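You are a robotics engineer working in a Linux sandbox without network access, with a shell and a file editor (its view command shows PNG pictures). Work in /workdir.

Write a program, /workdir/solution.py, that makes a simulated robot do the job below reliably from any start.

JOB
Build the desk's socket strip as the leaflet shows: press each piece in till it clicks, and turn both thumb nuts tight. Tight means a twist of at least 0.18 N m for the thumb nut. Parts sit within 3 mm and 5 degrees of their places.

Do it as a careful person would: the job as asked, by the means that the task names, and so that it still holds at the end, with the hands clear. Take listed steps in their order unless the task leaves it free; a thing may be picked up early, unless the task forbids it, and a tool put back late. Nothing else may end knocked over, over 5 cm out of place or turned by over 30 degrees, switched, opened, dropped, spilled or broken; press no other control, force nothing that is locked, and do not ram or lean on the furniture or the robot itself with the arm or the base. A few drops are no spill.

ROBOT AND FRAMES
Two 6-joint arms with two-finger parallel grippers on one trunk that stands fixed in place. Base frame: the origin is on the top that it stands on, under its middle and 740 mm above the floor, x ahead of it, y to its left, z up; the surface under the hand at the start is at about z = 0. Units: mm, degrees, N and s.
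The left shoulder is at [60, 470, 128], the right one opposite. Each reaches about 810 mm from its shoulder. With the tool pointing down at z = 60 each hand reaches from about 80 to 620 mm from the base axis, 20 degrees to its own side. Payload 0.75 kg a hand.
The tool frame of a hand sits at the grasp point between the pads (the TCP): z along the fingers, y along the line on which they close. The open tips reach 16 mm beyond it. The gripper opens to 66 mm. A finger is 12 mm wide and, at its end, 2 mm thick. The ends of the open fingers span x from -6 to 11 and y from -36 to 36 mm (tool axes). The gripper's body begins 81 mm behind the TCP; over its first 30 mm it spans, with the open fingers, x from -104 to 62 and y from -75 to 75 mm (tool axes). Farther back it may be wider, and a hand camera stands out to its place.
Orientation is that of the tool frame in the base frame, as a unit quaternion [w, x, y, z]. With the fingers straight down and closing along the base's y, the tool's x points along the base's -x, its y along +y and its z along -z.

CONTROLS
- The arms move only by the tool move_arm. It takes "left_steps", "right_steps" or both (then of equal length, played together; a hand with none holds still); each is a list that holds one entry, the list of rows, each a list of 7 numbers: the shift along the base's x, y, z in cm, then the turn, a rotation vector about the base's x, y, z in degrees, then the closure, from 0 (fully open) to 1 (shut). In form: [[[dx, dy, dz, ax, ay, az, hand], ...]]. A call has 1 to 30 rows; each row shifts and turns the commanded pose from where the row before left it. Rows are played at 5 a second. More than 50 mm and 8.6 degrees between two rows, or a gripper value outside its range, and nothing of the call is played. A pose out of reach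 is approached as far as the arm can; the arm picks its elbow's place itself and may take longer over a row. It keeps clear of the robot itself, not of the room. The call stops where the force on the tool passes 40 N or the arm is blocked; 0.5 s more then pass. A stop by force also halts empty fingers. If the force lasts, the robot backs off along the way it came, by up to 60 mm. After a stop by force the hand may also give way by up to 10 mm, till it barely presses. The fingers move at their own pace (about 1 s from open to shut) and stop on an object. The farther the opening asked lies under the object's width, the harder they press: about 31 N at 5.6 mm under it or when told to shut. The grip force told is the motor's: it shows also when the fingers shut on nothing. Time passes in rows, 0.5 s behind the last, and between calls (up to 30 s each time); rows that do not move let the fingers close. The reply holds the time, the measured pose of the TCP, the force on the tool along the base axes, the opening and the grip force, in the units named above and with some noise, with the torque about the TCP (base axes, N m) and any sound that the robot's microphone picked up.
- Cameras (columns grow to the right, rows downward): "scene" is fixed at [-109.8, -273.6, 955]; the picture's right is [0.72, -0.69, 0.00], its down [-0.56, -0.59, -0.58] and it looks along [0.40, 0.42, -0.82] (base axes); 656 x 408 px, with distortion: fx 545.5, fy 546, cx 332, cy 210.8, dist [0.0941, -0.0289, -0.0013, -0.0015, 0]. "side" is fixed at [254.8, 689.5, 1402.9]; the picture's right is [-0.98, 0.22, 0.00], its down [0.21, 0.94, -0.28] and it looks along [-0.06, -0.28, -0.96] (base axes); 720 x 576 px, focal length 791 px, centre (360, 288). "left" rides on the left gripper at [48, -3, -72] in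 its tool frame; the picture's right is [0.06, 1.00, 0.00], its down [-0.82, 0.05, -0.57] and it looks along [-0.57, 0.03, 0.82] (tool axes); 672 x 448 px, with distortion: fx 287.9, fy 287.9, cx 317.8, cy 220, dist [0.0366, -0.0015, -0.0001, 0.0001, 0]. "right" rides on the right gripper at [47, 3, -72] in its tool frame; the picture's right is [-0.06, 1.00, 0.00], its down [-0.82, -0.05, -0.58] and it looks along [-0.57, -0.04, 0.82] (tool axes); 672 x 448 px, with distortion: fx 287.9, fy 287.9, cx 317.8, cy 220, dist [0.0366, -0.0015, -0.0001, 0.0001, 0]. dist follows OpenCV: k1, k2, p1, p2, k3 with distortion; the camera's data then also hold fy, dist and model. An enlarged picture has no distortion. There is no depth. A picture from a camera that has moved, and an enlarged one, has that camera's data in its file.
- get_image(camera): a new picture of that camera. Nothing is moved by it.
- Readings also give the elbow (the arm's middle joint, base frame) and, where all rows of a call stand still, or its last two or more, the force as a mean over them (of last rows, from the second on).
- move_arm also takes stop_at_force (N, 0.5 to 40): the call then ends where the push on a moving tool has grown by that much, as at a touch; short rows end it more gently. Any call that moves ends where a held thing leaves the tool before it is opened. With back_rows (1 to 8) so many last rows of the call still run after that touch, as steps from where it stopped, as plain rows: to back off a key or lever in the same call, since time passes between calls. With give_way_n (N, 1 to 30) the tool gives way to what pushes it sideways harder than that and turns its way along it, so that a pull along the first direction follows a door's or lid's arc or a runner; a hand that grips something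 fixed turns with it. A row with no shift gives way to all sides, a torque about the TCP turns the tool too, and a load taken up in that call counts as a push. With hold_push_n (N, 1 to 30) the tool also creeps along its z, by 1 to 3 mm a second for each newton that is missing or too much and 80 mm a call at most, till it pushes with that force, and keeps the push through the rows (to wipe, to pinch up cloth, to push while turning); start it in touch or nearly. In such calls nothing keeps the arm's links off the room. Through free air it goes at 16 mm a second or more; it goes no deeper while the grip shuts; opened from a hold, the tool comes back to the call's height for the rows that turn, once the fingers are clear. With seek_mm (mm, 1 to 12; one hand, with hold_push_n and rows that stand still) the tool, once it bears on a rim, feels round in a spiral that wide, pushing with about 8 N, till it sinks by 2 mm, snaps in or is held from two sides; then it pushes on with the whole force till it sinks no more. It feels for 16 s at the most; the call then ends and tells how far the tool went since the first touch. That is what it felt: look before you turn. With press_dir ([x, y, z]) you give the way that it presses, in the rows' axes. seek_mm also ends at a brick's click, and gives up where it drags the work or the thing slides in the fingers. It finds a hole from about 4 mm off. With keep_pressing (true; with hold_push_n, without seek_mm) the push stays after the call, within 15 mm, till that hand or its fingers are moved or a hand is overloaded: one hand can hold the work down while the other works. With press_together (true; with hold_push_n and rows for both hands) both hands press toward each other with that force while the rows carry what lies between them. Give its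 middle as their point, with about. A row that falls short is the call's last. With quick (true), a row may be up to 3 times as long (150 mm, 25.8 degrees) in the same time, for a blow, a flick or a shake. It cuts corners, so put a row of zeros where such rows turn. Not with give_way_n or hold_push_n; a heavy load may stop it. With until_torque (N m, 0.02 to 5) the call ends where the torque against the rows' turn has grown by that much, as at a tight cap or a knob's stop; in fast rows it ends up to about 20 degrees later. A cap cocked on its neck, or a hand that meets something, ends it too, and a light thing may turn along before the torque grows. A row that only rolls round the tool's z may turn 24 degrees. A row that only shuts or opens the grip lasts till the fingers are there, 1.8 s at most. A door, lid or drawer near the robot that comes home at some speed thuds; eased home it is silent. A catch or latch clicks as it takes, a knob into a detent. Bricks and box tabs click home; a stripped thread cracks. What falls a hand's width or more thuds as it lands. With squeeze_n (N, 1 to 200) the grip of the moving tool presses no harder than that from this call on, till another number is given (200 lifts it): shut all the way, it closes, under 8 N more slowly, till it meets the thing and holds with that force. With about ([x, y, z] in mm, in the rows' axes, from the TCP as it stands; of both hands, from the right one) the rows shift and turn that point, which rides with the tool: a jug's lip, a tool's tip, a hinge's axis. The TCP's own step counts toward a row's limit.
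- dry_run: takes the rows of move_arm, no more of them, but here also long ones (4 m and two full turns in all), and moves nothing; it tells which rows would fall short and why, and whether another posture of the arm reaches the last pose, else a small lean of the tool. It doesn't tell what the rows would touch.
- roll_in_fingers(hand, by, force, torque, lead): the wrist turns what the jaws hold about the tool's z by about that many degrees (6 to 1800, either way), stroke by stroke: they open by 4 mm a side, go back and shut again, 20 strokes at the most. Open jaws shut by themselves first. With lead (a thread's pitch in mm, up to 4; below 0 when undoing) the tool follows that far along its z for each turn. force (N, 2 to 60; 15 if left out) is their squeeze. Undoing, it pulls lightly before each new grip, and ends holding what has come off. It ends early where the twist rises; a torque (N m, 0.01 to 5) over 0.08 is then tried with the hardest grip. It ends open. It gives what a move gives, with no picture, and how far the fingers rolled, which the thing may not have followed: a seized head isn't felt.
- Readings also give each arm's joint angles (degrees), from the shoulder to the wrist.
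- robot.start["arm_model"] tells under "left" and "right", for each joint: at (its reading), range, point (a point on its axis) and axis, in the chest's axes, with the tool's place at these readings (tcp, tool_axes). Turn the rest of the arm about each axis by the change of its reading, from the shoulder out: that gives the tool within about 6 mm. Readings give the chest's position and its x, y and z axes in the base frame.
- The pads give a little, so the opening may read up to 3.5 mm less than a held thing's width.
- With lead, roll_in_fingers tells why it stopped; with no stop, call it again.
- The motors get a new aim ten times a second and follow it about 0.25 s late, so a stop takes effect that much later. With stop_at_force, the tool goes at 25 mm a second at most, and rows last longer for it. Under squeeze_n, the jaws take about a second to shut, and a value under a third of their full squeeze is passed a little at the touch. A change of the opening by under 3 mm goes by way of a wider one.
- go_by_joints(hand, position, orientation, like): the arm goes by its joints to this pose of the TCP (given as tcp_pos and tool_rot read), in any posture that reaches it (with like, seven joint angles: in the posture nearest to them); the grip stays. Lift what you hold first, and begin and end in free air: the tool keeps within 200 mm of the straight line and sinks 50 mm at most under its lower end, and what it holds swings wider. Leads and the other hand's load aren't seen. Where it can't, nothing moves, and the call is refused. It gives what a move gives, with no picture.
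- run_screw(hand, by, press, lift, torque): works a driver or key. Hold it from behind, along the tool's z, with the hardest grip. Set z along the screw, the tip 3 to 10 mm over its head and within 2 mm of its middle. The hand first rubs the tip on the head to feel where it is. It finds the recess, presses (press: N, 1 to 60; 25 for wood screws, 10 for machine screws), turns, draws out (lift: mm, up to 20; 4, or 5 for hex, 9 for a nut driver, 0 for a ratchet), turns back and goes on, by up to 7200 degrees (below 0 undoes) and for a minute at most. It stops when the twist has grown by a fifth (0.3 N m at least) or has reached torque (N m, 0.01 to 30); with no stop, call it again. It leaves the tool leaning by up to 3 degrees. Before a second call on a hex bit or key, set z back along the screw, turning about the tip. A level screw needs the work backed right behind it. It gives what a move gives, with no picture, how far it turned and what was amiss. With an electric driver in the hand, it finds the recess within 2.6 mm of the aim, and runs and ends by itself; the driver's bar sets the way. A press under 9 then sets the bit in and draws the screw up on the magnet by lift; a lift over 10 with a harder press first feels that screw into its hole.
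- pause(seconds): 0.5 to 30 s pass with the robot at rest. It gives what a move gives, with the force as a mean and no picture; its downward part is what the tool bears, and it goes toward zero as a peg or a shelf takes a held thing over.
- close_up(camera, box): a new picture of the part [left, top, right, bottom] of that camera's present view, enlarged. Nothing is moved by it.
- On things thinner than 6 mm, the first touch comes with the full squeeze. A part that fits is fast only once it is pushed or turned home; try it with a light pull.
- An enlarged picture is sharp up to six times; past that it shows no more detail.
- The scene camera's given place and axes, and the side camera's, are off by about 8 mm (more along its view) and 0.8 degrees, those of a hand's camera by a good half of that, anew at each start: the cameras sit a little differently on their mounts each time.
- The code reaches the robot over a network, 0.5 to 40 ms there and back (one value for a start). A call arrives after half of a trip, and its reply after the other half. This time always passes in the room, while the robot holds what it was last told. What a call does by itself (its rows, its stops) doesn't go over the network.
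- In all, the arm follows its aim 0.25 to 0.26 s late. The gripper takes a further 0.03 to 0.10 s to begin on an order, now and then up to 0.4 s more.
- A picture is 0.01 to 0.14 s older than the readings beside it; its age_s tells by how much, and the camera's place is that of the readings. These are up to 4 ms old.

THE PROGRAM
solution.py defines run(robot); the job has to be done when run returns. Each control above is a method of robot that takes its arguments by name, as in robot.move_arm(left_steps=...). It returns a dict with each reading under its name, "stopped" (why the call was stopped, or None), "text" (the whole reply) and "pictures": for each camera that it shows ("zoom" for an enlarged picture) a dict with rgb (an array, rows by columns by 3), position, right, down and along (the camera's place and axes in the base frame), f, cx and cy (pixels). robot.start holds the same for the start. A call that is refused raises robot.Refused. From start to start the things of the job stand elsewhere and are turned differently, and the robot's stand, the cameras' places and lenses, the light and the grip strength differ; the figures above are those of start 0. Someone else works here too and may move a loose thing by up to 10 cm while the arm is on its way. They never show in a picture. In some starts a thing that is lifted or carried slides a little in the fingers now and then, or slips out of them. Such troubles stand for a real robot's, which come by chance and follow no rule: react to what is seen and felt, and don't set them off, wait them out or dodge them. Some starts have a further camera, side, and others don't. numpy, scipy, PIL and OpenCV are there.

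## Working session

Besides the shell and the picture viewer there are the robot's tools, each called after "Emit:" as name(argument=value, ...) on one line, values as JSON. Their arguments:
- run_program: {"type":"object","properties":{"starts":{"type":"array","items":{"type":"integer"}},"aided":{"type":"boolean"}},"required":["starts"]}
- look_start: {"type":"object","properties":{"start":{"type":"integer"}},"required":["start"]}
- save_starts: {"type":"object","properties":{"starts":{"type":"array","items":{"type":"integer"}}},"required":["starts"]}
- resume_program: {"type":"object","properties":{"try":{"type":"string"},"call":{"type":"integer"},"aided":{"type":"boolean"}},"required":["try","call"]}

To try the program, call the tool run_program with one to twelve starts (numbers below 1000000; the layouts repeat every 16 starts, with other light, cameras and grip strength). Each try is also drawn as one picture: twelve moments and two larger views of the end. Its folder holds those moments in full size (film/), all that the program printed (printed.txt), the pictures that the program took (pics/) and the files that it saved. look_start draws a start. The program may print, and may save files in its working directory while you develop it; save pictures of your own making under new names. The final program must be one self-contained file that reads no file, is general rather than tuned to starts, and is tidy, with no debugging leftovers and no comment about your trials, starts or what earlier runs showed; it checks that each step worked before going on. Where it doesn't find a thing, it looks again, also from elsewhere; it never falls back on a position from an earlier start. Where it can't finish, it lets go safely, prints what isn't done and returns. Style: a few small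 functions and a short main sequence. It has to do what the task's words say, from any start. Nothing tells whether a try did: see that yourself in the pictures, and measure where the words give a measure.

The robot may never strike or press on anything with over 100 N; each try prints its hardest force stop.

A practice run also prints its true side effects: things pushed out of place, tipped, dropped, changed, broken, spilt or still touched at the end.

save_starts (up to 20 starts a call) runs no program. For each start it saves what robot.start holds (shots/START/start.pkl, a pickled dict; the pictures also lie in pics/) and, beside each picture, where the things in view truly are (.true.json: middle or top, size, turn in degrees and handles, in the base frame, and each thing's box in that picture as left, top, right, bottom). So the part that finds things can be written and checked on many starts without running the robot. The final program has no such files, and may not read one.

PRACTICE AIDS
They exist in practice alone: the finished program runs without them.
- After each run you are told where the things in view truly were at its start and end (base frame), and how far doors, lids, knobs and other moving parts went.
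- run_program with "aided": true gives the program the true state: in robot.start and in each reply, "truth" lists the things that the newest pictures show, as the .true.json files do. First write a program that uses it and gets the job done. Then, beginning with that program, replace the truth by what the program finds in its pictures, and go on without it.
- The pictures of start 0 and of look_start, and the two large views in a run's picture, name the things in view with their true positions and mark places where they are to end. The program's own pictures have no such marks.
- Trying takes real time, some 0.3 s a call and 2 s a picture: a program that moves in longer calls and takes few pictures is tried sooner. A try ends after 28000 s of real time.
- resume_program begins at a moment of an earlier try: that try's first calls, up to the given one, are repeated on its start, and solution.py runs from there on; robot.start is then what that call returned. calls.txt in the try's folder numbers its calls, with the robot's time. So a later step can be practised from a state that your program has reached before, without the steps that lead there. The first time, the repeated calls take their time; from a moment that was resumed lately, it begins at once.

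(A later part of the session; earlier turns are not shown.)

Emit:
run_program(starts=[78,79,80,81,83,84,85,86,90,91,92,93])

```text
start 78: the program ran to its end; ended at 1504 s after 982 calls; force stops 0; side effects: none; picture: runs/035_start78/film.png
truly, at the start (base frame, mm): socket trough middle [330.0, 134.0, 26.0], turned 92.0 degrees; face frame middle [405.0, 170.0, 8.0], turned -90.0 degrees; black switch module middle [486.0, 361.0, 19.0], turned 69.0 degrees; grey fuse module middle [147.0, 270.0, 17.0], turned 95.0 degrees; white socket module middle [591.0, 433.0, 17.0], turned 5.0 degrees; red socket module middle [264.0, 392.0, 17.0], turned -22.0 degrees; green charging module middle [194.0, 138.0, 17.0], turned -42.0 degrees; blue network module middle [345.0, 413.0, 17.0], turned -42.0 degrees; thumb nut middle [184.0, -156.0, 8.0], turned 125.0 degrees; yellow network insert middle [357.0, -148.0, 15.0], turned -172.0 degrees; thumb nut middle [543.0, -110.0, 8.0], turned 150.0 degrees; yellow network insert middle [433.0, -167.0, 15.0], turned -60.0 degrees; white charger middle [164.0, 29.0, 12.0], turned -125.0 degrees; black charger middle [527.0, -238.0, 12.0], turned -60.0 degrees; orange fuse carrier middle [639.0, -83.0, 15.0], turned -139.0 degrees; blue label bottle middle [420.0, -378.0, 67.0], turned -90.0 degrees
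truly, at the end (base frame, mm): socket trough middle [326.0, 133.0, 26.0], turned 90.0 degrees; face frame middle [326.0, 133.0, 32.0], turned 90.0 degrees; black switch module middle [326.0, 10.0, 27.0], turned -90.0 degrees; grey fuse module middle [326.0, 59.0, 25.0], turned 90.0 degrees; white socket module middle [326.0, 108.0, 26.0], turned 90.0 degrees; red socket module middle [326.0, 157.0, 25.0], turned -90.0 degrees; green charging module middle [326.0, 206.0, 25.0], turned -91.0 degrees; blue network module middle [326.0, 255.0, 25.0], turned -90.0 degrees; thumb nut middle [326.0, -35.0, 48.0], turned 97.0 degrees; yellow network insert middle [326.0, 266.0, 41.0], turned -91.0 degrees; thumb nut middle [326.0, 301.0, 48.0], turned 65.0 degrees; yellow network insert middle [326.0, 244.0, 41.0], turned 90.0 degrees; white charger middle [326.0, 106.0, 53.0], turned 90.0 degrees; black charger middle [326.0, 156.0, 58.0], turned 90.0 degrees; orange fuse carrier middle [326.0, 59.0, 41.0], turned -53.0 degrees; red label bottle middle [330.0, -378.0, 67.0], turned -90.0 degrees
Trouble: the fingers did not get down around the face frame.
Trouble: the black charger does not sit in the fingers as it should.
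The socket strip is built.

start 79: the simulator could not run this start; take another

start 80: the program ran to its end; ended at 1262 s after 855 calls; force stops 0; side effects: none; picture: runs/035_start80/film.png
truly, at the start (base frame, mm): socket trough middle [287.0, 245.0, 26.0], turned -91.0 degrees; face frame middle [378.0, 228.0, 8.0], turned -92.0 degrees; black switch module middle [179.0, 573.0, 19.0], turned 138.0 degrees; grey fuse module middle [408.0, 482.0, 17.0], turned -84.0 degrees; white socket module middle [498.0, 579.0, 17.0], turned -47.0 degrees; red socket module middle [230.0, 498.0, 17.0], turned 77.0 degrees; green charging module middle [61.0, 325.0, 17.0], turned -61.0 degrees; blue network module middle [343.0, 587.0, 17.0], turned -17.0 degrees; thumb nut middle [533.0, -42.0, 8.0], turned -21.0 degrees; yellow network insert middle [200.0, 18.0, 15.0], turned -21.0 degrees; thumb nut middle [448.0, 22.0, 8.0], turned -4.0 degrees; yellow network insert middle [221.0, 88.0, 15.0], turned -22.0 degrees; white charger middle [440.0, -150.0, 12.0], turned 120.0 degrees; black charger middle [250.0, -134.0, 12.0], turned -126.0 degrees; orange fuse carrier middle [383.0, 13.0, 15.0], turned 100.0 degrees; red spray head middle [251.0, -240.0, 37.0], turned -90.0 degrees
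truly, at the end (base frame, mm): socket trough middle [285.0, 244.0, 26.0], turned -91.0 degrees; face frame middle [285.0, 243.0, 32.0], turned -91.0 degrees; black switch module middle [288.0, 366.0, 28.0], turned 89.0 degrees; grey fuse module middle [286.0, 317.0, 25.0], turned 179.0 degrees; white socket module middle [285.0, 268.0, 25.0], turned -91.0 degrees; red socket module middle [284.0, 219.0, 25.0], turned 89.0 degrees; green charging module middle [283.0, 170.0, 25.0], turned -92.0 degrees; blue network module middle [282.0, 121.0, 25.0], turned -91.0 degrees; thumb nut middle [281.0, 76.0, 48.0], turned -11.0 degrees; yellow network insert middle [282.0, 132.0, 41.0], turned -92.0 degrees; thumb nut middle [289.0, 412.0, 48.0], turned -117.0 degrees; yellow network insert middle [281.0, 110.0, 41.0], turned 89.0 degrees; white charger middle [285.0, 269.0, 52.0], turned -91.0 degrees; black charger middle [284.0, 219.0, 57.0], turned 89.0 degrees; orange fuse carrier middle [286.0, 317.0, 42.0], turned 36.0 degrees; red label bottle middle [330.0, -328.0, 67.0], turned -90.0 degrees
The socket strip is built.

start 81: the program ran to its end; ended at 1214 s after 827 calls; force stops 0; side effects: none; picture: runs/035_start81/film.png
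truly, at the start (base frame, mm): socket trough middle [310.0, 85.0, 26.0], turned -92.0 degrees; face frame middle [438.0, 175.0, 8.0], turned -87.0 degrees; black switch module middle [74.0, 229.0, 19.0], turned -60.0 degrees; grey fuse module middle [584.0, 387.0, 17.0], turned 56.0 degrees; white socket module middle [236.0, 387.0, 17.0], turned 133.0 degrees; red socket module middle [428.0, 453.0, 17.0], turned -35.0 degrees; green charging module middle [167.0, 136.0, 17.0], turned 143.0 degrees; blue network module middle [313.0, 379.0, 17.0], turned -81.0 degrees; thumb nut middle [506.0, -232.0, 8.0], turned 94.0 degrees; yellow network insert middle [184.0, -123.0, 15.0], turned 7.0 degrees; thumb nut middle [455.0, -76.0, 8.0], turned 158.0 degrees; yellow network insert middle [103.0, -191.0, 15.0], turned -100.0 degrees; white charger middle [442.0, -249.0, 12.0], turned -161.0 degrees; black charger middle [220.0, -5.0, 12.0], turned 174.0 degrees; orange fuse carrier middle [92.0, 84.0, 15.0], turned -119.0 degrees; red spray head middle [251.0, -340.0, 37.0], turned -90.0 degrees
truly, at the end (base frame, mm): socket trough middle [306.0, 80.0, 26.0], turned -94.0 degrees; face frame middle [305.0, 80.0, 32.0], turned -94.0 degrees; black switch module middle [314.0, 203.0, 27.0], turned -94.0 degrees; grey fuse module middle [311.0, 154.0, 25.0], turned -94.0 degrees; white socket module middle [307.0, 105.0, 25.0], turned 86.0 degrees; red socket module middle [304.0, 56.0, 25.0], turned -94.0 degrees; green charging module middle [301.0, 7.0, 25.0], turned 86.0 degrees; blue network module middle [297.0, -42.0, 25.0], turned 86.0 degrees; thumb nut middle [294.0, -87.0, 48.0], turned 63.0 degrees; yellow network insert middle [297.0, -53.0, 41.0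], turned 86.0 degrees; thumb nut middle [317.0, 248.0, 48.0], turned 41.0 degrees; yellow network insert middle [298.0, -31.0, 41.0], turned -93.0 degrees; white charger middle [307.0, 105.0, 53.0], turned 86.0 degrees; black charger middle [304.0, 56.0, 57.0], turned 86.0 degrees; orange fuse carrier middle [311.0, 154.0, 41.0], turned -55.0 degrees; red label bottle middle [330.0, -428.0, 67.0], turned -90.0 degrees
Trouble: the grey fuse module is not where it was.
The socket strip is built.

start 83: the program ran to its end; ended at 1150 s after 742 calls; force stops 0; side effects: none; picture: runs/035_start83/film.png
truly, at the start (base frame, mm): socket trough middle [222.0, 153.0, 26.0], turned -96.0 degrees; face frame middle [334.0, 169.0, 8.0], turned -87.0 degrees; black switch module middle [426.0, 373.0, 19.0], turned 171.0 degrees; grey fuse module middle [186.0, 393.0, 17.0], turned -93.0 degrees; white socket module middle [535.0, 451.0, 17.0], turned -144.0 degrees; red socket module middle [395.0, 449.0, 17.0], turned 77.0 degrees; green charging module middle [81.0, 303.0, 17.0], turned -79.0 degrees; blue network module middle [293.0, 451.0, 17.0], turned -130.0 degrees; thumb nut middle [106.0, 49.0, 8.0], turned 141.0 degrees; yellow network insert middle [93.0, -65.0, 15.0], turned 22.0 degrees; thumb nut middle [342.0, -164.0, 8.0], turned 84.0 degrees; yellow network insert middle [291.0, -220.0, 15.0], turned 144.0 degrees; white charger middle [132.0, -187.0, 12.0], turned -18.0 degrees; black charger middle [437.0, -159.0, 12.0], turned 49.0 degrees; orange fuse carrier middle [428.0, 189.0, 15.0], turned 16.0 degrees; blue label bottle middle [370.0, -378.0, 67.0], turned -90.0 degrees
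truly, at the end (base frame, mm): socket trough middle [212.0, 152.0, 26.0], turned -94.0 degrees; face frame middle [212.0, 152.0, 32.0], turned -94.0 degrees; black switch module middle [220.0, 274.0, 27.0], turned 86.0 degrees; grey fuse module middle [217.0, 225.0, 25.0], turned 176.0 degrees; white socket module middle [214.0, 176.0, 25.0], turned 86.0 degrees; red socket module middle [211.0, 127.0, 25.0], turned -94.0 degrees; green charging module middle [208.0, 78.0, 25.0], turned -94.0 degrees; blue network module middle [205.0, 29.0, 25.0], turned 87.0 degrees; thumb nut middle [223.0, 319.0, 48.0], turned 94.0 degrees; yellow network insert middle [204.0, 18.0, 41.0], turned 87.0 degrees; thumb nut middle [202.0, -16.0, 48.0], turned 69.0 degrees; yellow network insert middle [205.0, 40.0, 41.0], turned -94.0 degrees; white charger middle [214.0, 176.0, 52.0], turned -94.0 degrees; black charger middle [211.0, 127.0, 58.0], turned 86.0 degrees; orange fuse carrier middle [217.0, 225.0, 41.0], turned 75.0 degrees; red label bottle middle [280.0, -378.0, 67.0], turned -90.0 degrees
The socket strip is built.

start 84: the program ran to its end; ended at 1273 s after 845 calls; force stops 0; side effects: none; picture: runs/035_start84/film.png
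truly, at the start (base frame, mm): socket trough middle [230.0, 170.0, 26.0], turned -90.0 degrees; face frame middle [355.0, 170.0, 8.0], turned -90.0 degrees; black switch module middle [276.0, 452.0, 19.0], turned -57.0 degrees; grey fuse module middle [440.0, 427.0, 17.0], turned 73.0 degrees; white socket module middle [418.0, 507.0, 17.0], turned 155.0 degrees; red socket module middle [434.0, 179.0, 17.0], turned 45.0 degrees; green charging module middle [153.0, 345.0, 17.0], turned -112.0 degrees; blue network module middle [355.0, 428.0, 17.0], turned -121.0 degrees; thumb nut middle [294.0, 60.0, 8.0], turned 11.0 degrees; yellow network insert middle [233.0, -46.0, 15.0], turned -35.0 degrees; thumb nut middle [362.0, -146.0, 8.0], turned 41.0 degrees; yellow network insert middle [147.0, 155.0, 15.0], turned -121.0 degrees; white charger middle [437.0, 3.0, 12.0], turned -34.0 degrees; black charger middle [93.0, -50.0, 12.0], turned -12.0 degrees; orange fuse carrier middle [476.0, -164.0, 15.0], turned 43.0 degrees; blue label bottle middle [370.0, -378.0, 67.0], turned -90.0 degrees
truly, at the end (base frame, mm): socket trough middle [229.0, 168.0, 26.0], turned -90.0 degrees; face frame middle [229.0, 168.0, 32.0], turned -90.0 degrees; black switch module middle [229.0, 290.0, 27.0], turned -90.0 degrees; grey fuse module middle [229.0, 241.0, 25.0], turned -90.0 degrees; white socket module middle [229.0, 193.0, 25.0], turned 91.0 degrees; red socket module middle [229.0, 143.0, 25.0], turned 90.0 degrees; green charging module middle [230.0, 94.0, 25.0], turned -90.0 degrees; blue network module middle [230.0, 46.0, 25.0], turned 90.0 degrees; thumb nut middle [228.0, 336.0, 48.0], turned -107.0 degrees; yellow network insert middle [230.0, 57.0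, 41.0], turned -90.0 degrees; thumb nut middle [230.0, 0.0, 48.0], turned 103.0 degrees; yellow network insert middle [230.0, 35.0, 42.0], turned -90.0 degrees; white charger middle [229.0, 193.0, 52.0], turned -90.0 degrees; black charger middle [229.0, 144.0, 57.0], turned 90.0 degrees; orange fuse carrier middle [229.0, 241.0, 41.0], turned 114.0 degrees; red label bottle middle [280.0, -378.0, 67.0], turned -90.0 degrees
Trouble: the left arm was stopped: stopped in row 11 (left hand): the held thing left the tool; the commanded pose is now the measured one.
Trouble: the white charger is not where it was.
The socket strip is built.

start 85: the program ran to its end; ended at 1317 s after 841 calls; force stops 0; side effects: none; picture: runs/035_start85/film.png
truly, at the start (base frame, mm): socket trough middle [209.0, 21.0, 26.0], turned 95.0 degrees; face frame middle [390.0, 79.0, 8.0], turned -87.0 degrees; black switch module middle [213.0, 366.0, 19.0], turned 68.0 degrees; grey fuse module middle [135.0, 308.0, 17.0], turned -113.0 degrees; white socket module middle [402.0, 330.0, 17.0], turned -33.0 degrees; red socket module middle [300.0, 303.0, 17.0], turned 176.0 degrees; green charging module middle [470.0, 6.0, 17.0], turned -2.0 degrees; blue network module middle [484.0, 376.0, 17.0], turned 132.0 degrees; thumb nut middle [173.0, -204.0, 8.0], turned 108.0 degrees; yellow network insert middle [249.0, -244.0, 15.0], turned 136.0 degrees; thumb nut middle [301.0, -197.0, 8.0], turned -11.0 degrees; yellow network insert middle [467.0, -60.0, 15.0], turned 164.0 degrees; white charger middle [302.0, 60.0, 12.0], turned 128.0 degrees; black charger middle [631.0, -188.0, 12.0], turned -35.0 degrees; orange fuse carrier middle [493.0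, 183.0, 15.0], turned 32.0 degrees; blue spray head middle [341.0, -340.0, 37.0], turned -90.0 degrees
truly, at the end (base frame, mm): socket trough middle [210.0, 22.0, 26.0], turned 94.0 degrees; face frame middle [210.0, 23.0, 32.0], turned -86.0 degrees; black switch module middle [219.0, -100.0, 27.0], turned -86.0 degrees; grey fuse module middle [215.0, -51.0, 25.0], turned 4.0 degrees; white socket module middle [212.0, -3.0, 25.0], turned -86.0 degrees; red socket module middle [208.0, 46.0, 25.0], turned 95.0 degrees; green charging module middle [205.0, 95.0, 25.0], turned 94.0 degrees; blue network module middle [201.0, 144.0, 25.0], turned -86.0 degrees; thumb nut middle [222.0, -146.0, 48.0], turned 78.0 degrees; yellow network insert middle [202.0, 133.0, 41.0], turned 94.0 degrees; thumb nut middle [198.0, 189.0, 48.0], turned -150.0 degrees; yellow network insert middle [201.0, 155.0, 41.0], turned -86.0 degrees; white charger middle [212.0, -2.0, 52.0], turned -86.0 degrees; black charger middle [208.0, 46.0, 57.0], turned 95.0 degrees; orange fuse carrier middle [215.0, -51.0, 41.0], turned -149.0 degrees; red label bottle middle [330.0, -428.0, 67.0], turned -90.0 degrees
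Trouble: the blue network module is not where it was.
Trouble: the black charger is not where it was.
The socket strip is built.

start 86: the simulator could not run this start; take another

start 90: the program ran to its end; ended at 1481 s after 974 calls; force stops 0; side effects: none; picture: runs/035_start90/film.png
truly, at the start (base frame, mm): socket trough middle [177.0, 72.0, 26.0], turned 118.0 degrees; face frame middle [410.0, 127.0, 8.0], turned -111.0 degrees; black switch module middle [252.0, 311.0, 19.0], turned -43.0 degrees; grey fuse module middle [527.0, 373.0, 17.0], turned 105.0 degrees; white socket module middle [623.0, 429.0, 17.0], turned -124.0 degrees; red socket module middle [450.0, 361.0, 17.0], turned -86.0 degrees; green charging module middle [383.0, 390.0, 17.0], turned -13.0 degrees; blue network module middle [137.0, 330.0, 17.0], turned -123.0 degrees; thumb nut middle [140.0, -153.0, 8.0], turned 153.0 degrees; yellow network insert middle [507.0, -129.0, 15.0], turned -73.0 degrees; thumb nut middle [405.0, -217.0, 8.0], turned -166.0 degrees; yellow network insert middle [349.0, -180.0, 15.0], turned 167.0 degrees; white charger middle [323.0, -270.0, 12.0], turned 32.0 degrees; black charger middle [564.0, -248.0, 12.0], turned 111.0 degrees; orange fuse carrier middle [493.0, -85.0, 15.0], turned -96.0 degrees; red spray head middle [251.0, -340.0, 37.0], turned -90.0 degrees
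truly, at the end (base frame, mm): socket trough middle [178.0, 72.0, 26.0], turned 119.0 degrees; face frame middle [178.0, 73.0, 32.0], turned 119.0 degrees; black switch module middle [237.0, -35.0, 28.0], turned -62.0 degrees; grey fuse module middle [213.0, 8.0, 25.0], turned 118.0 degrees; white socket module middle [190.0, 51.0, 25.0], turned 119.0 degrees; red socket module middle [166.0, 94.0, 25.0], turned -62.0 degrees; green charging module middle [143.0, 137.0, 25.0], turned -61.0 degrees; blue network module middle [119.0, 180.0, 25.0], turned -61.0 degrees; thumb nut middle [258.0, -75.0, 48.0], turned 166.0 degrees; yellow network insert middle [124.0, 170.0, 41.0], turned -62.0 degrees; thumb nut middle [97.0, 220.0, 48.0], turned -110.0 degrees; yellow network insert middle [114.0, 190.0, 41.0], turned 117.0 degrees; white charger middle [190.0, 50.0, 53.0], turned 119.0 degrees; black charger middle [166.0, 94.0, 58.0], turned -62.0 degrees; orange fuse carrier middle [213.0, 8.0, 42.0], turned -77.0 degrees; red label bottle middle [330.0, -428.0, 67.0], turned -90.0 degrees
Trouble: the black switch module is not where it was.
Trouble: the black charger is not where it was.
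The socket strip is built.

start 91: the program ran to its end; ended at 1448 s after 908 calls; force stops 0; side effects: none; picture: runs/035_start91/film.png
truly, at the start (base frame, mm): socket trough middle [276.0, 184.0, 26.0], turned -89.0 degrees; face frame middle [405.0, 220.0, 8.0], turned -90.0 degrees; black switch module middle [469.0, 581.0, 19.0], turned 160.0 degrees; grey fuse module middle [460.0, 476.0, 17.0], turned -107.0 degrees; white socket module middle [318.0, 471.0, 17.0], turned -18.0 degrees; red socket module middle [205.0, 439.0, 17.0], turned -13.0 degrees; green charging module middle [487.0, 363.0, 17.0], turned -177.0 degrees; blue network module middle [232.0, 557.0, 17.0], turned -71.0 degrees; thumb nut middle [353.0, -130.0, 8.0], turned 140.0 degrees; yellow network insert middle [480.0, -80.0, 15.0], turned -174.0 degrees; thumb nut middle [341.0, 188.0, 8.0], turned -64.0 degrees; yellow network insert middle [164.0, 34.0, 15.0], turned -47.0 degrees; white charger middle [480.0, 181.0, 12.0], turned 163.0 degrees; black charger middle [159.0, 211.0, 12.0], turned 141.0 degrees; orange fuse carrier middle [295.0, -115.0, 15.0], turned 45.0 degrees; blue label bottle middle [420.0, -328.0, 67.0], turned -90.0 degrees
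truly, at the end (base frame, mm): socket trough middle [265.0, 181.0, 26.0], turned -90.0 degrees; face frame middle [265.0, 182.0, 32.0], turned -90.0 degrees; black switch module middle [265.0, 304.0, 27.0], turned 90.0 degrees; grey fuse module middle [265.0, 255.0, 25.0], turned 180.0 degrees; white socket module middle [265.0, 206.0, 26.0], turned -90.0 degrees; red socket module middle [265.0, 157.0, 25.0], turned -90.0 degrees; green charging module middle [265.0, 108.0, 26.0], turned 90.0 degrees; blue network module middle [264.0, 59.0, 25.0], turned 89.0 degrees; thumb nut middle [264.0, 13.0, 48.0], turned -37.0 degrees; yellow network insert middle [264.0, 48.0, 41.0], turned -91.0 degrees; thumb nut middle [265.0, 349.0, 48.0], turned -161.0 degrees; yellow network insert middle [265.0, 70.0, 41.0], turned 88.0 degrees; white charger middle [265.0, 207.0, 53.0], turned 90.0 degrees; black charger middle [265.0, 157.0, 57.0], turned 90.0 degrees; orange fuse carrier middle [265.0, 255.0, 41.0], turned -96.0 degrees; red label bottle middle [330.0, -328.0, 67.0], turned -90.0 degrees
Trouble: the fingers did not get down around the orange fuse carrier.
Trouble: the fingers did not get down around the orange fuse carrier.
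Trouble: the left arm was stopped: stopped in row 12 (left hand): the held thing left the tool; the commanded pose is now the measured one.
Trouble: the left arm was stopped: stopped in row 14 (left hand): the held thing left the tool; the commanded pose is now the measured one.
The socket strip is built.

start 92: the simulator could not run this start; take another

start 93: the program ran to its end; ended at 1745 s after 1155 calls; force stops 0; side effects: none; picture: runs/035_start93/film.png
truly, at the start (base frame, mm): socket trough middle [176.0, 131.0, 26.0], turned -75.0 degrees; face frame middle [403.0, 129.0, 8.0], turned -91.0 degrees; black switch module middle [479.0, 292.0, 19.0], turned -76.0 degrees; grey fuse module middle [577.0, 387.0, 17.0], turned -46.0 degrees; white socket module middle [321.0, 198.0, 17.0], turned 16.0 degrees; red socket module middle [339.0, 405.0, 17.0], turned -169.0 degrees; green charging module middle [482.0, 125.0, 17.0], turned -101.0 degrees; blue network module middle [434.0, 424.0, 17.0], turned -126.0 degrees; thumb nut middle [210.0, -104.0, 8.0], turned -114.0 degrees; yellow network insert middle [301.0, -28.0, 15.0], turned 131.0 degrees; thumb nut middle [115.0, -141.0, 8.0], turned -45.0 degrees; yellow network insert middle [509.0, -69.0, 15.0], turned 165.0 degrees; white charger middle [560.0, -163.0, 12.0], turned -88.0 degrees; black charger middle [308.0, -231.0, 12.0], turned -119.0 degrees; orange fuse carrier middle [329.0, 13.0, 15.0], turned -86.0 degrees; red spray head middle [251.0, -340.0, 37.0], turned -90.0 degrees
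truly, at the end (base frame, mm): socket trough middle [169.0, 131.0, 26.0], turned -77.0 degrees; face frame middle [170.0, 131.0, 32.0], turned -77.0 degrees; black switch module middle [142.0, 251.0, 27.0], turned -77.0 degrees; grey fuse module middle [153.0, 203.0, 25.0], turned -167.0 degrees; white socket module middle [164.0, 155.0, 25.0], turned -76.0 degrees; red socket module middle [175.0, 107.0, 25.0], turned 103.0 degrees; green charging module middle [186.0, 60.0, 25.0], turned 103.0 degrees; blue network module middle [197.0, 12.0, 25.0], turned 102.0 degrees; thumb nut middle [132.0, 295.0, 48.0], turned -128.0 degrees; yellow network insert middle [195.0, 23.0, 41.0], turned 102.0 degrees; thumb nut middle [207.0, -32.0, 48.0], turned -74.0 degrees; yellow network insert middle [199.0, 1.0, 41.0], turned -78.0 degrees; white charger middle [164.0, 154.0, 53.0], turned -76.0 degrees; black charger middle [122.0, -201.0, 12.0], turned -179.0 degrees; orange fuse carrier middle [153.0, 203.0, 41.0], turned 36.0 degrees; red label bottle middle [330.0, -428.0, 67.0], turned -90.0 degrees
Trouble: the grey fuse module is not where it was.
Trouble: the black charger does not sit in the fingers as it should.
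Trouble: the black charger did not go in.
Trouble: the black charger did not go in.
Trouble: the black charger did not go in.
Trouble: the black charger did not go in.
Trouble: the right arm fell short.
Trouble: the right arm fell short.
Trouble: the right arm fell short.
Trouble: the right arm fell short.
Not fitted: black charger.
```

```bash
cd /workdir; ls; ls runs | tail -20; wc -l src/*; cat dev/lg.sh; cat dev/build.sh; cat dev/cfg.py
```

```text
__pycache__
dev
pics
runs
shots
solution.py
src
start0
v
028_start63
029_start52
030_start63
031_start52
032_start52
033_start64
033_start66
033_start71
033_start72
033_start73
034_start0
035_start78
035_start80
035_start81
035_start83
035_start84
035_start85
035_start90
035_start91
035_start93
  171 src/a_geo.py
  215 src/b_parts.py
  203 src/c_vis.py
  192 src/d_arm.py
  269 src/e_scene.py
  107 src/f_plan.py
   95 src/g_look.py
  114 src/h_grasp.py
  362 src/i_work.py
 1728 total
#!/bin/sh
# usage: lg.sh folder from to   (call numbers)
awk -v a=$2 -v b=$3 '/^== cp/{n=substr($2,3)+0} n>=a&&n<=b' /workdir/runs/$1/log.txt | sed 's/np.float64//; s/\.jpg//; s/  */ /g; s/\[ /[/g; s/ module//; s/yellow network //; s/the commanded pose is now the measured one//' | cut -c1-${4:-170}
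#!/bin/sh
# usage: build.sh [extra files]
cd /workdir; cat src/[a-y]_*.py > solution.py; for f in "$@"; do cat $f >> solution.py; done; python3 -m py_compile solution.py && wc -l solution.py
RESUME=None; UPTO=None
```

```bash
cd /workdir; cat src/i_work.py
```

```text
# ---------------------------------------------------------------- handling the parts

def sight(scene, view, thing, in_view=True):
    """Brings up to date where a thing is. It has to be at its place, and as a rule in the view."""
    seen = scene.track(view, thing)
    if not seen and (in_view or seen is not None):
        thing.refute(tumbled=bool(thing.refuted) and thing in scene.parts)
        raise Trouble(f"the {thing.name} is not where it was")


def rise(arm, height=45):
    if not arm.held and abs(arm.tool[2, 1]) > 0.3 and arm.tool[2, 3] < 100:
        arm.glide(lifted(arm.tool, 30), pace=4)
    goal = shift(z=height) @ arm.tool
    for _ in range(3):
        if arm.tool[2, 3] < min(goal[2, 3] - height / 3, 130):
            arm.glide(goal)


def fetch(scene, part):
    """Picks a part up, unless a close look at it calls for a new plan."""
    part.tries += 1
    if part.tries % 5 == 0:
        return part.refute(tumbled=True)
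    arm, index = choose_grasp(scene, part)
    grasp, width = part.grasps[index], part.widths[index]
    part.ranks += part.tries * (norm((part.grasps - grasp)[:, :3, :3], axis=(1, 2)) < 0.6)  # so a next try goes another way
    take_turn(scene, arm)
    arm.grip(width + 14, wait=False)
    travel(scene, arm, lifted(part.pose @ grasp))
    for heights in ((25, 6), (3, 0)):
        planned, outline = part.pose, part.shape.corners + 30 * unit(part.shape.corners)
        view = scene.snap(arm, None if heights[1] else apply(planned, outline))
        sight(scene, view, part)
        for other in scene.neighbours(part) if heights[1] else ():
            scene.track(view, other)
        miss = step_to(part.pose, planned)
        if norm(miss[:3]) > 8 or norm(miss[3:]) > 16 or room(scene, arm, part.pose[None] @ grasp, arm.gap, [part]) < -3:
            return None if heights[1] else rise(arm)
        if heights[1]:
            arm.glide(*[lifted(part.pose @ grasp, height) for height in heights])
    if arm.inch(part.pose @ grasp, 1) > 7:
        raise Trouble(f"the fingers did not get down around the {part.name}")
    arm.grip(0)
    if abs(arm.gap + 1.5 - width) > 4:
        raise Trouble(f"the fingers did not close on the {part.name}")
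    arm.held, arm.grasp, arm.width, arm.pickup, arm.misses = part, grasp, width, arm.tool, 0
    part.pose, part.tries, part.refuted = None, 0, []
    rise(arm)


def check_hold(scene, arm):
    """Measures how the part sits in the fingers, where it may have slid or swung. Gives the view that was used."""
    part, view, fits = arm.held, scene.snap(arm), []
    scene.face(view, part)
    axes = np.kron(np.eye(2), view.tool[:3, :3])
    for slide, tries, angles in ((3, 3, (-6, 0, 6)), (8, 6, range(-16, 17, 2) if part.long else range(-48, 49, 6))):
        if not any(fit.score > 0.8 for fit in fits):
            slid = view.tool @ pose(place=PAD) @ turn("y", sorted(angles, key=abs)) @ pose(place=-PAD) @ inv(arm.grasp)
            doubt = axes @ spread(slide / (1 + part.long), 0.6, slide, 1, 3, 1) @ axes.T
            fit = locate(view, part.shape, slid, doubt, tries)
            fits += [fit] * bool(convincing(fit) or fit and fit.score > 0.68)
    if not fits or arm.empty:
        arm.misses += 1
        raise Trouble(f"the {part.name} does not sit in the fingers as it should")
    slipped = fits[-1].score > fits[0].score + 0.15 and fits[-1].merit > fits[0].merit + 1.3
    arm.grasp = inv(fits[-1 if slipped else 0].pose) @ view.tool
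    if part.long and abs(arm.grasp[2, 2]) > 0.7:
        check_far_hole(scene, arm)
    return view


def check_far_hole(scene, arm):
    """Measures by its far hole how the face frame sits lengthwise in the fingers. A countersink shows its back."""
    seen_side = turn("x", 180 * (arm.grasp[2, 2] > 0))
    hole = arm.tool @ inv(arm.grasp) @ seen_side @ shift(-STUD * np.sign(arm.grasp[0, 0]), 0, 8.2)
    view, axes = scene.snap(arm, apply(hole, level(rect(60, 40), 0))), np.kron(np.eye(2), hole[:3, :3])
    scene.face(view, arm.held)
    fits = [locate(view, hole_shape(size), [hole], axes @ spread(6, 2, 0.1, 0.1, 0.1, 0.1) @ axes.T) for size in (7.8, 10.8)]
    fit = max(filter(None, fits), key=lambda fit: fit.score, default=None)
    if fit and fit.score > 0.7 and fit.share > 0.9:
        face_down = fit is fits[1] and arm.held.tumbled
        arm.grasp = turn("x", 180 * face_down) @ shift((inv(fit.pose) @ hole)[0, 3]) @ seen_side @ arm.grasp


def let_go(scene, arm, opening):
    part = arm.held
    scene.put(part, arm.tool @ inv(arm.grasp), spread(2, 2, 2, 2, 2, 2))
    arm.held = None
    arm.grip(arm.width + opening)
    rise(arm)


def set_down(scene, arm, at):
    """Puts the held part on the table. The face frame is stood on edge by lowering it on the opening fingers."""
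    part, hanging = arm.held, arm.held.long and 80 < tilt(at) < 110
    travel(scene, arm, shift(z=25) @ at @ arm.grasp)
    check_hold(scene, arm)
    arm.glide(shift(z=0 if hanging else 4) @ at @ arm.grasp, pace=6)
    if not hanging:
        arm.press(2)
    let_go(scene, arm, 60 if hanging else 14)
    scene.put(part, at, spread(2, 2, 0.2, 0.1, 0.1, 2))
    part.tumbled = part.tumbled or abs(at[2, 2] - part.rests[0][2, 2]) > 0.5
    part.missing = part.long and 20 < tilt(at) < 160


def put_back(scene, arm):
    """Lowers the held part to where it was taken from, however it sits in the fingers."""
    part = arm.held
    travel(scene, arm, shift(z=45) @ arm.pickup)
    arm.glide(shift(z=18) @ arm.pickup)
    arm.press(2)
    let_go(scene, arm, 14)
    part.missing = part.tumbled = True


def deliver(scene, arm):
    """Takes the held part to its seat, or to a stopover if the grasp does not suit the seat."""
    part = arm.held
    take_turn(scene, arm)
    if arm.misses < 3:
        check_hold(scene, arm)
        (cost,), (seat,) = seat_options(scene, arm, part, arm.grasp[None], np.array([arm.width]), slack=3)
        if cost > RELAY + 8:
            other_cost, at = stopover_option(scene, arm, part, arm.grasp, arm.width, *stopovers(scene, part))
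            if other_cost < cost:
                return set_down(scene, arm, at)
        if np.isfinite(cost):
            return install(scene, arm, seat)
    put_back(scene, arm)


# ---------------------------------------------------------------- fitting the parts

NUT_GRASP = shift(z=13) @ turn("x", 180)  # once the nut is down, the fingertips just clear the face frame


def line_up(scene, arm, seat):
    """Brings the held part to just above the mouth of its seat."""
    part, trough = arm.held, scene.trough
    travel(scene, arm, trough.pose @ shift(z=part.entry + 24) @ seat @ arm.grasp)
    for height, move in ((12, arm.glide), (5, arm.inch), (2, arm.inch)):
        sight(scene, check_hold(scene, arm), trough, in_view=height < 12)
        if 180 - tilt(seat @ arm.grasp) > part.lean + 8:
            raise Trouble(f"the {part.name} has slid in the fingers")
        move(trough.pose @ shift(z=part.entry + height) @ seat @ arm.grasp)


def press_in(scene, arm, seat):
    """Presses the held part into its seat and checks that it has gone in."""
    part, trough, clicks = arm.held, scene.trough, arm.clicks

    def inside():
        at = inv(trough.pose @ seat) @ arm.tool @ inv(arm.grasp)
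        highest = at[2, 3] + abs(at[2, 0]) * STUD * part.long
        return norm(at[:2, 3]) < 7 and highest < part.entry * (0.5 if part.clicks else 0.75)

    arm.inch(trough.pose @ shift(z=part.entry - 5) @ seat @ arm.grasp, 1.5)
    arm.press(5)
    if part.long:
        check_hold(scene, arm)
    if part.clicks or not inside():
        arm.press(15 if part.clicks else 8, seek_mm=3 + arm.misses)
    if arm.clicks <= clicks:
        scene.track(check_hold(scene, arm), trough)
        if not inside():
            arm.misses += 1
            if part.long:  # lifted askew, it would jam on a stud
                arm.glide(trough.pose @ shift(z=part.entry + 5) @ seat @ arm.grasp, pace=4)
            raise Trouble(f"the {part.name} did not go in")


def install(scene, arm, seat):
    part = arm.held
    line_up(scene, arm, seat)
    press_in(scene, arm, seat)
    part.seat, part.turned = seat, 0
    let_go(scene, arm, 8)
    if part.name == "thumb nut" and height_in_seat(scene, part) > part.entry:
        part.seat = None
        raise Trouble("the thumb nut is not on its stud")


def hover_over(scene, part, grasps, gap):
    """Takes the better placed hand to above the best of these poses in the trough's frame, and gives both."""
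    tools = shift(z=4) @ scene.trough.pose @ grasps
    costs = np.array([grip_cost(scene, arm, part, tools, gap) + 2 * (arm is not scene.active) for arm in scene.arms])
    if np.isinf(costs.min()):
        raise Trouble(f"neither hand can get onto the {part.name}")
    side, index = np.unravel_index(costs.argmin(), costs.shape)
    arm = scene.arms[side]
    take_turn(scene, arm)
    arm.grip(gap, wait=False)
    travel(scene, arm, shift(z=22) @ tools[index])
    return arm, grasps[index]


def come_down(scene, arm, grasp):
    """Lowers the hand to a pose in the trough's frame."""
    arm.glide(shift(z=5) @ scene.trough.pose @ grasp, pace=5)
    arm.inch(scene.trough.pose @ grasp, 1)


def push_home(scene, part, force):
    """Pushes on the top of a part in its seat with the fingertips."""
    top = part.seat @ shift(z=part.shape.pieces[0][:, 2].max() + 3)
    grasps = np.concatenate([top @ part.twins @ turn("y", 180 + lean) @ shift(-PAD[0], 0, -16) for lean in (0, -15, 15)])
    arm, grasp = hover_over(scene, part, grasps, part.span)
    raised_by = 0 if part.fitted else np.clip(step_to(part.pose, scene.trough.pose @ part.seat)[2], 0, part.entry)
    sight(scene, scene.snap(arm), scene.trough)
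    come_down(scene, arm, shift(z=raised_by) @ grasp)
    arm.press(8)
    if clicks_owing(scene) > 0:
        arm.press(force)
    rise(arm)


def clicks_owing(scene):
    return sum(part.clicks and part.seat is not None for part in scene.parts) - sum(arm.clicks for arm in scene.arms)


def latch(scene, part):
    """While a click is owing, pushes on the part, and once that is down on its neighbours, which may have sprung out."""
    seated = sorted((each for each in scene.parts if each.clicks and each.seat is not None),
                    key=lambda each: norm(each.seat[:3, 3] - part.seat[:3, 3]))
    for each, force in [(part, 24)] + [(each, 30) for each in seated[:3]]:
        if clicks_owing(scene) > 0 and (each is part or height_in_seat(scene, part) < 2.5):
            attempt(scene, push_home, each, force)
    return clicks_owing(scene) <= 0


def grip_nut(scene, arm, nut):
    """Takes a new grip on a nut with the wrist wound back. Gives how far the nut stands up, as seen and as reckoned."""
    arm.roll(-162 - arm.joints[5], 22)
    arm.roll(12, 6)
    heights = [height_in_seat(scene, nut), max(7 - nut.turned / 360, 0)]
    height, angle = max(np.mean(heights, where=np.isfinite(heights)), 0), heading(inv(scene.trough.pose) @ arm.tool)
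    come_down(scene, arm, pose(place=nut.seat[:3, 3] + height * UP) @ turn("z", angle) @ NUT_GRASP)
    arm.grip(0)
    if abs(arm.gap + 1.5 - nut.widths[0]) > 2.5:
        if np.isinf(heights[0]) and (arm.gap < 15 or not nut.turned):
            nut.seat = None
        raise Trouble("the fingers did not close on the thumb nut")
    return height


def stroke(scene, arm, nut):
    """Turns a nut on by one sweep of the wrist, slowly once it resists. Gives the twist that it bore when down.

    A nut that resists while it still stands high has caught askew, and is turned back.
    """
    height, twists = grip_nut(scene, arm, nut), [0]
    if not arm.roll(265, 12, until_torque=0.2) and arm.twist < 0.16:
        nut.turned += 265
    elif height > 3:
        arm.roll(-166 - arm.joints[5], 8)
    else:
        while len(twists) < 17 and twists[-1] < TWIST:
            arm.roll(2.5, 3)
            twists.append(arm.twist)
    arm.grip(40)
    rise(arm, 27)
    return max(twists)


def tighten(scene, nut):
    """Runs a nut down its stud till it bears the full twist, or nearly that if the fingers keep slipping."""
    arm, _ = hover_over(scene, nut, nut.seat @ nut.twins @ NUT_GRASP, 40)
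    if not any(stroke(scene, arm, nut) >= TWIST * (1 if count < 11 else 0.8) for count in range(15)):
        raise Trouble("the thumb nut is not tight yet")
    rise(arm)


def height_in_seat(scene, part):
    """Measures in a picture how far a part stands up from its seat; infinite if it is not there."""
    view = scene.snap(scene.active)
    sight(scene, view, scene.trough)
    scene.face(view, part)
    guesses = [scene.trough.pose @ shift(z=height) @ part.seat for height in range(0, part.entry, 4)]
    fit = locate(view, part.shape, guesses, spread(0.5, 0.5, 3, 1, 1, 1))
    if not convincing(fit):
        part.missing = part.tumbled = True
        return np.inf
    scene.put(part, fit.pose, spread(2, 2, 2, 2, 2, 2))
    return step_to(fit.pose, guesses[0])[2]


def fasten(scene, part):
    """Makes a part fast that stands in its seat."""
    fast = part.clicks and latch(scene, part)
    if part.name == "thumb nut":
        tighten(scene, part)
        fast = True
    if height_in_seat(scene, part) > 2.5 and not fast:
        part.seat = None
        raise Trouble(f"the {part.name} is not down in its seat")
    scene.settle(part)
    scene.active.clicks += clicks_owing(scene)


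# ---------------------------------------------------------------- the job

def recover(scene, arm):
    """After trouble: notes a lost part, lets go of anything gripped by mistake and lifts the hand."""
    arm.send([np.zeros(6)] * 2)
    if arm.held and arm.empty:
        part, arm.held = arm.held, None
        at = arm.tool @ inv(arm.grasp)
        scene.put(part, pose(at[:3, :3], scene.perch(part, *at[:2, 3])))
        part.missing = part.tumbled = True
    if not arm.held and arm.closure == 1:
        arm.grip(arm.gap + 10)
    rise(arm)


def next_step(scene, part):
    holders = [arm for arm in scene.arms if arm.held]
    if scene.unknown or scene.trough.missing:
        search(scene, scene.block if scene.unknown else scene.trough)
    elif not scene.oriented:
        find_yellow_end(scene)
    elif holders:
        deliver(scene, holders[0])
    elif part.seat is not None:
        fasten(scene, part)
    elif part.missing:
        search(scene, part)
    else:
        fetch(scene, part)


def attempt(scene, action, *arguments):
    """Does an action, and gets the hand clear if it goes wrong. Tells whether it went well."""
    try:
        action(scene, *arguments)
        return True
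    except (Trouble, scene.arms[0].robot.Refused) as trouble:
        print(f"Trouble: {trouble}.")
        if action is not recover and scene.active:
            attempt(scene, recover, scene.active)
        return False


def fit_part(scene, part):
    patience = 40
    while patience > 0 and not part.fitted:
        patience -= 1 if attempt(scene, next_step, part) else 3
    return part.fitted


def run(robot):
    scene = Scene(robot)
    finished = all(fit_part(scene, part) for part in scene.parts)
    for arm in scene.arms:
        if arm.held:
            attempt(scene, put_back, arm)
        attempt(scene, park, arm)
    left = ", ".join(part.name for part in scene.parts if not part.fitted)
    print("The socket strip is built." if finished else f"Not fitted: {left}.")
```

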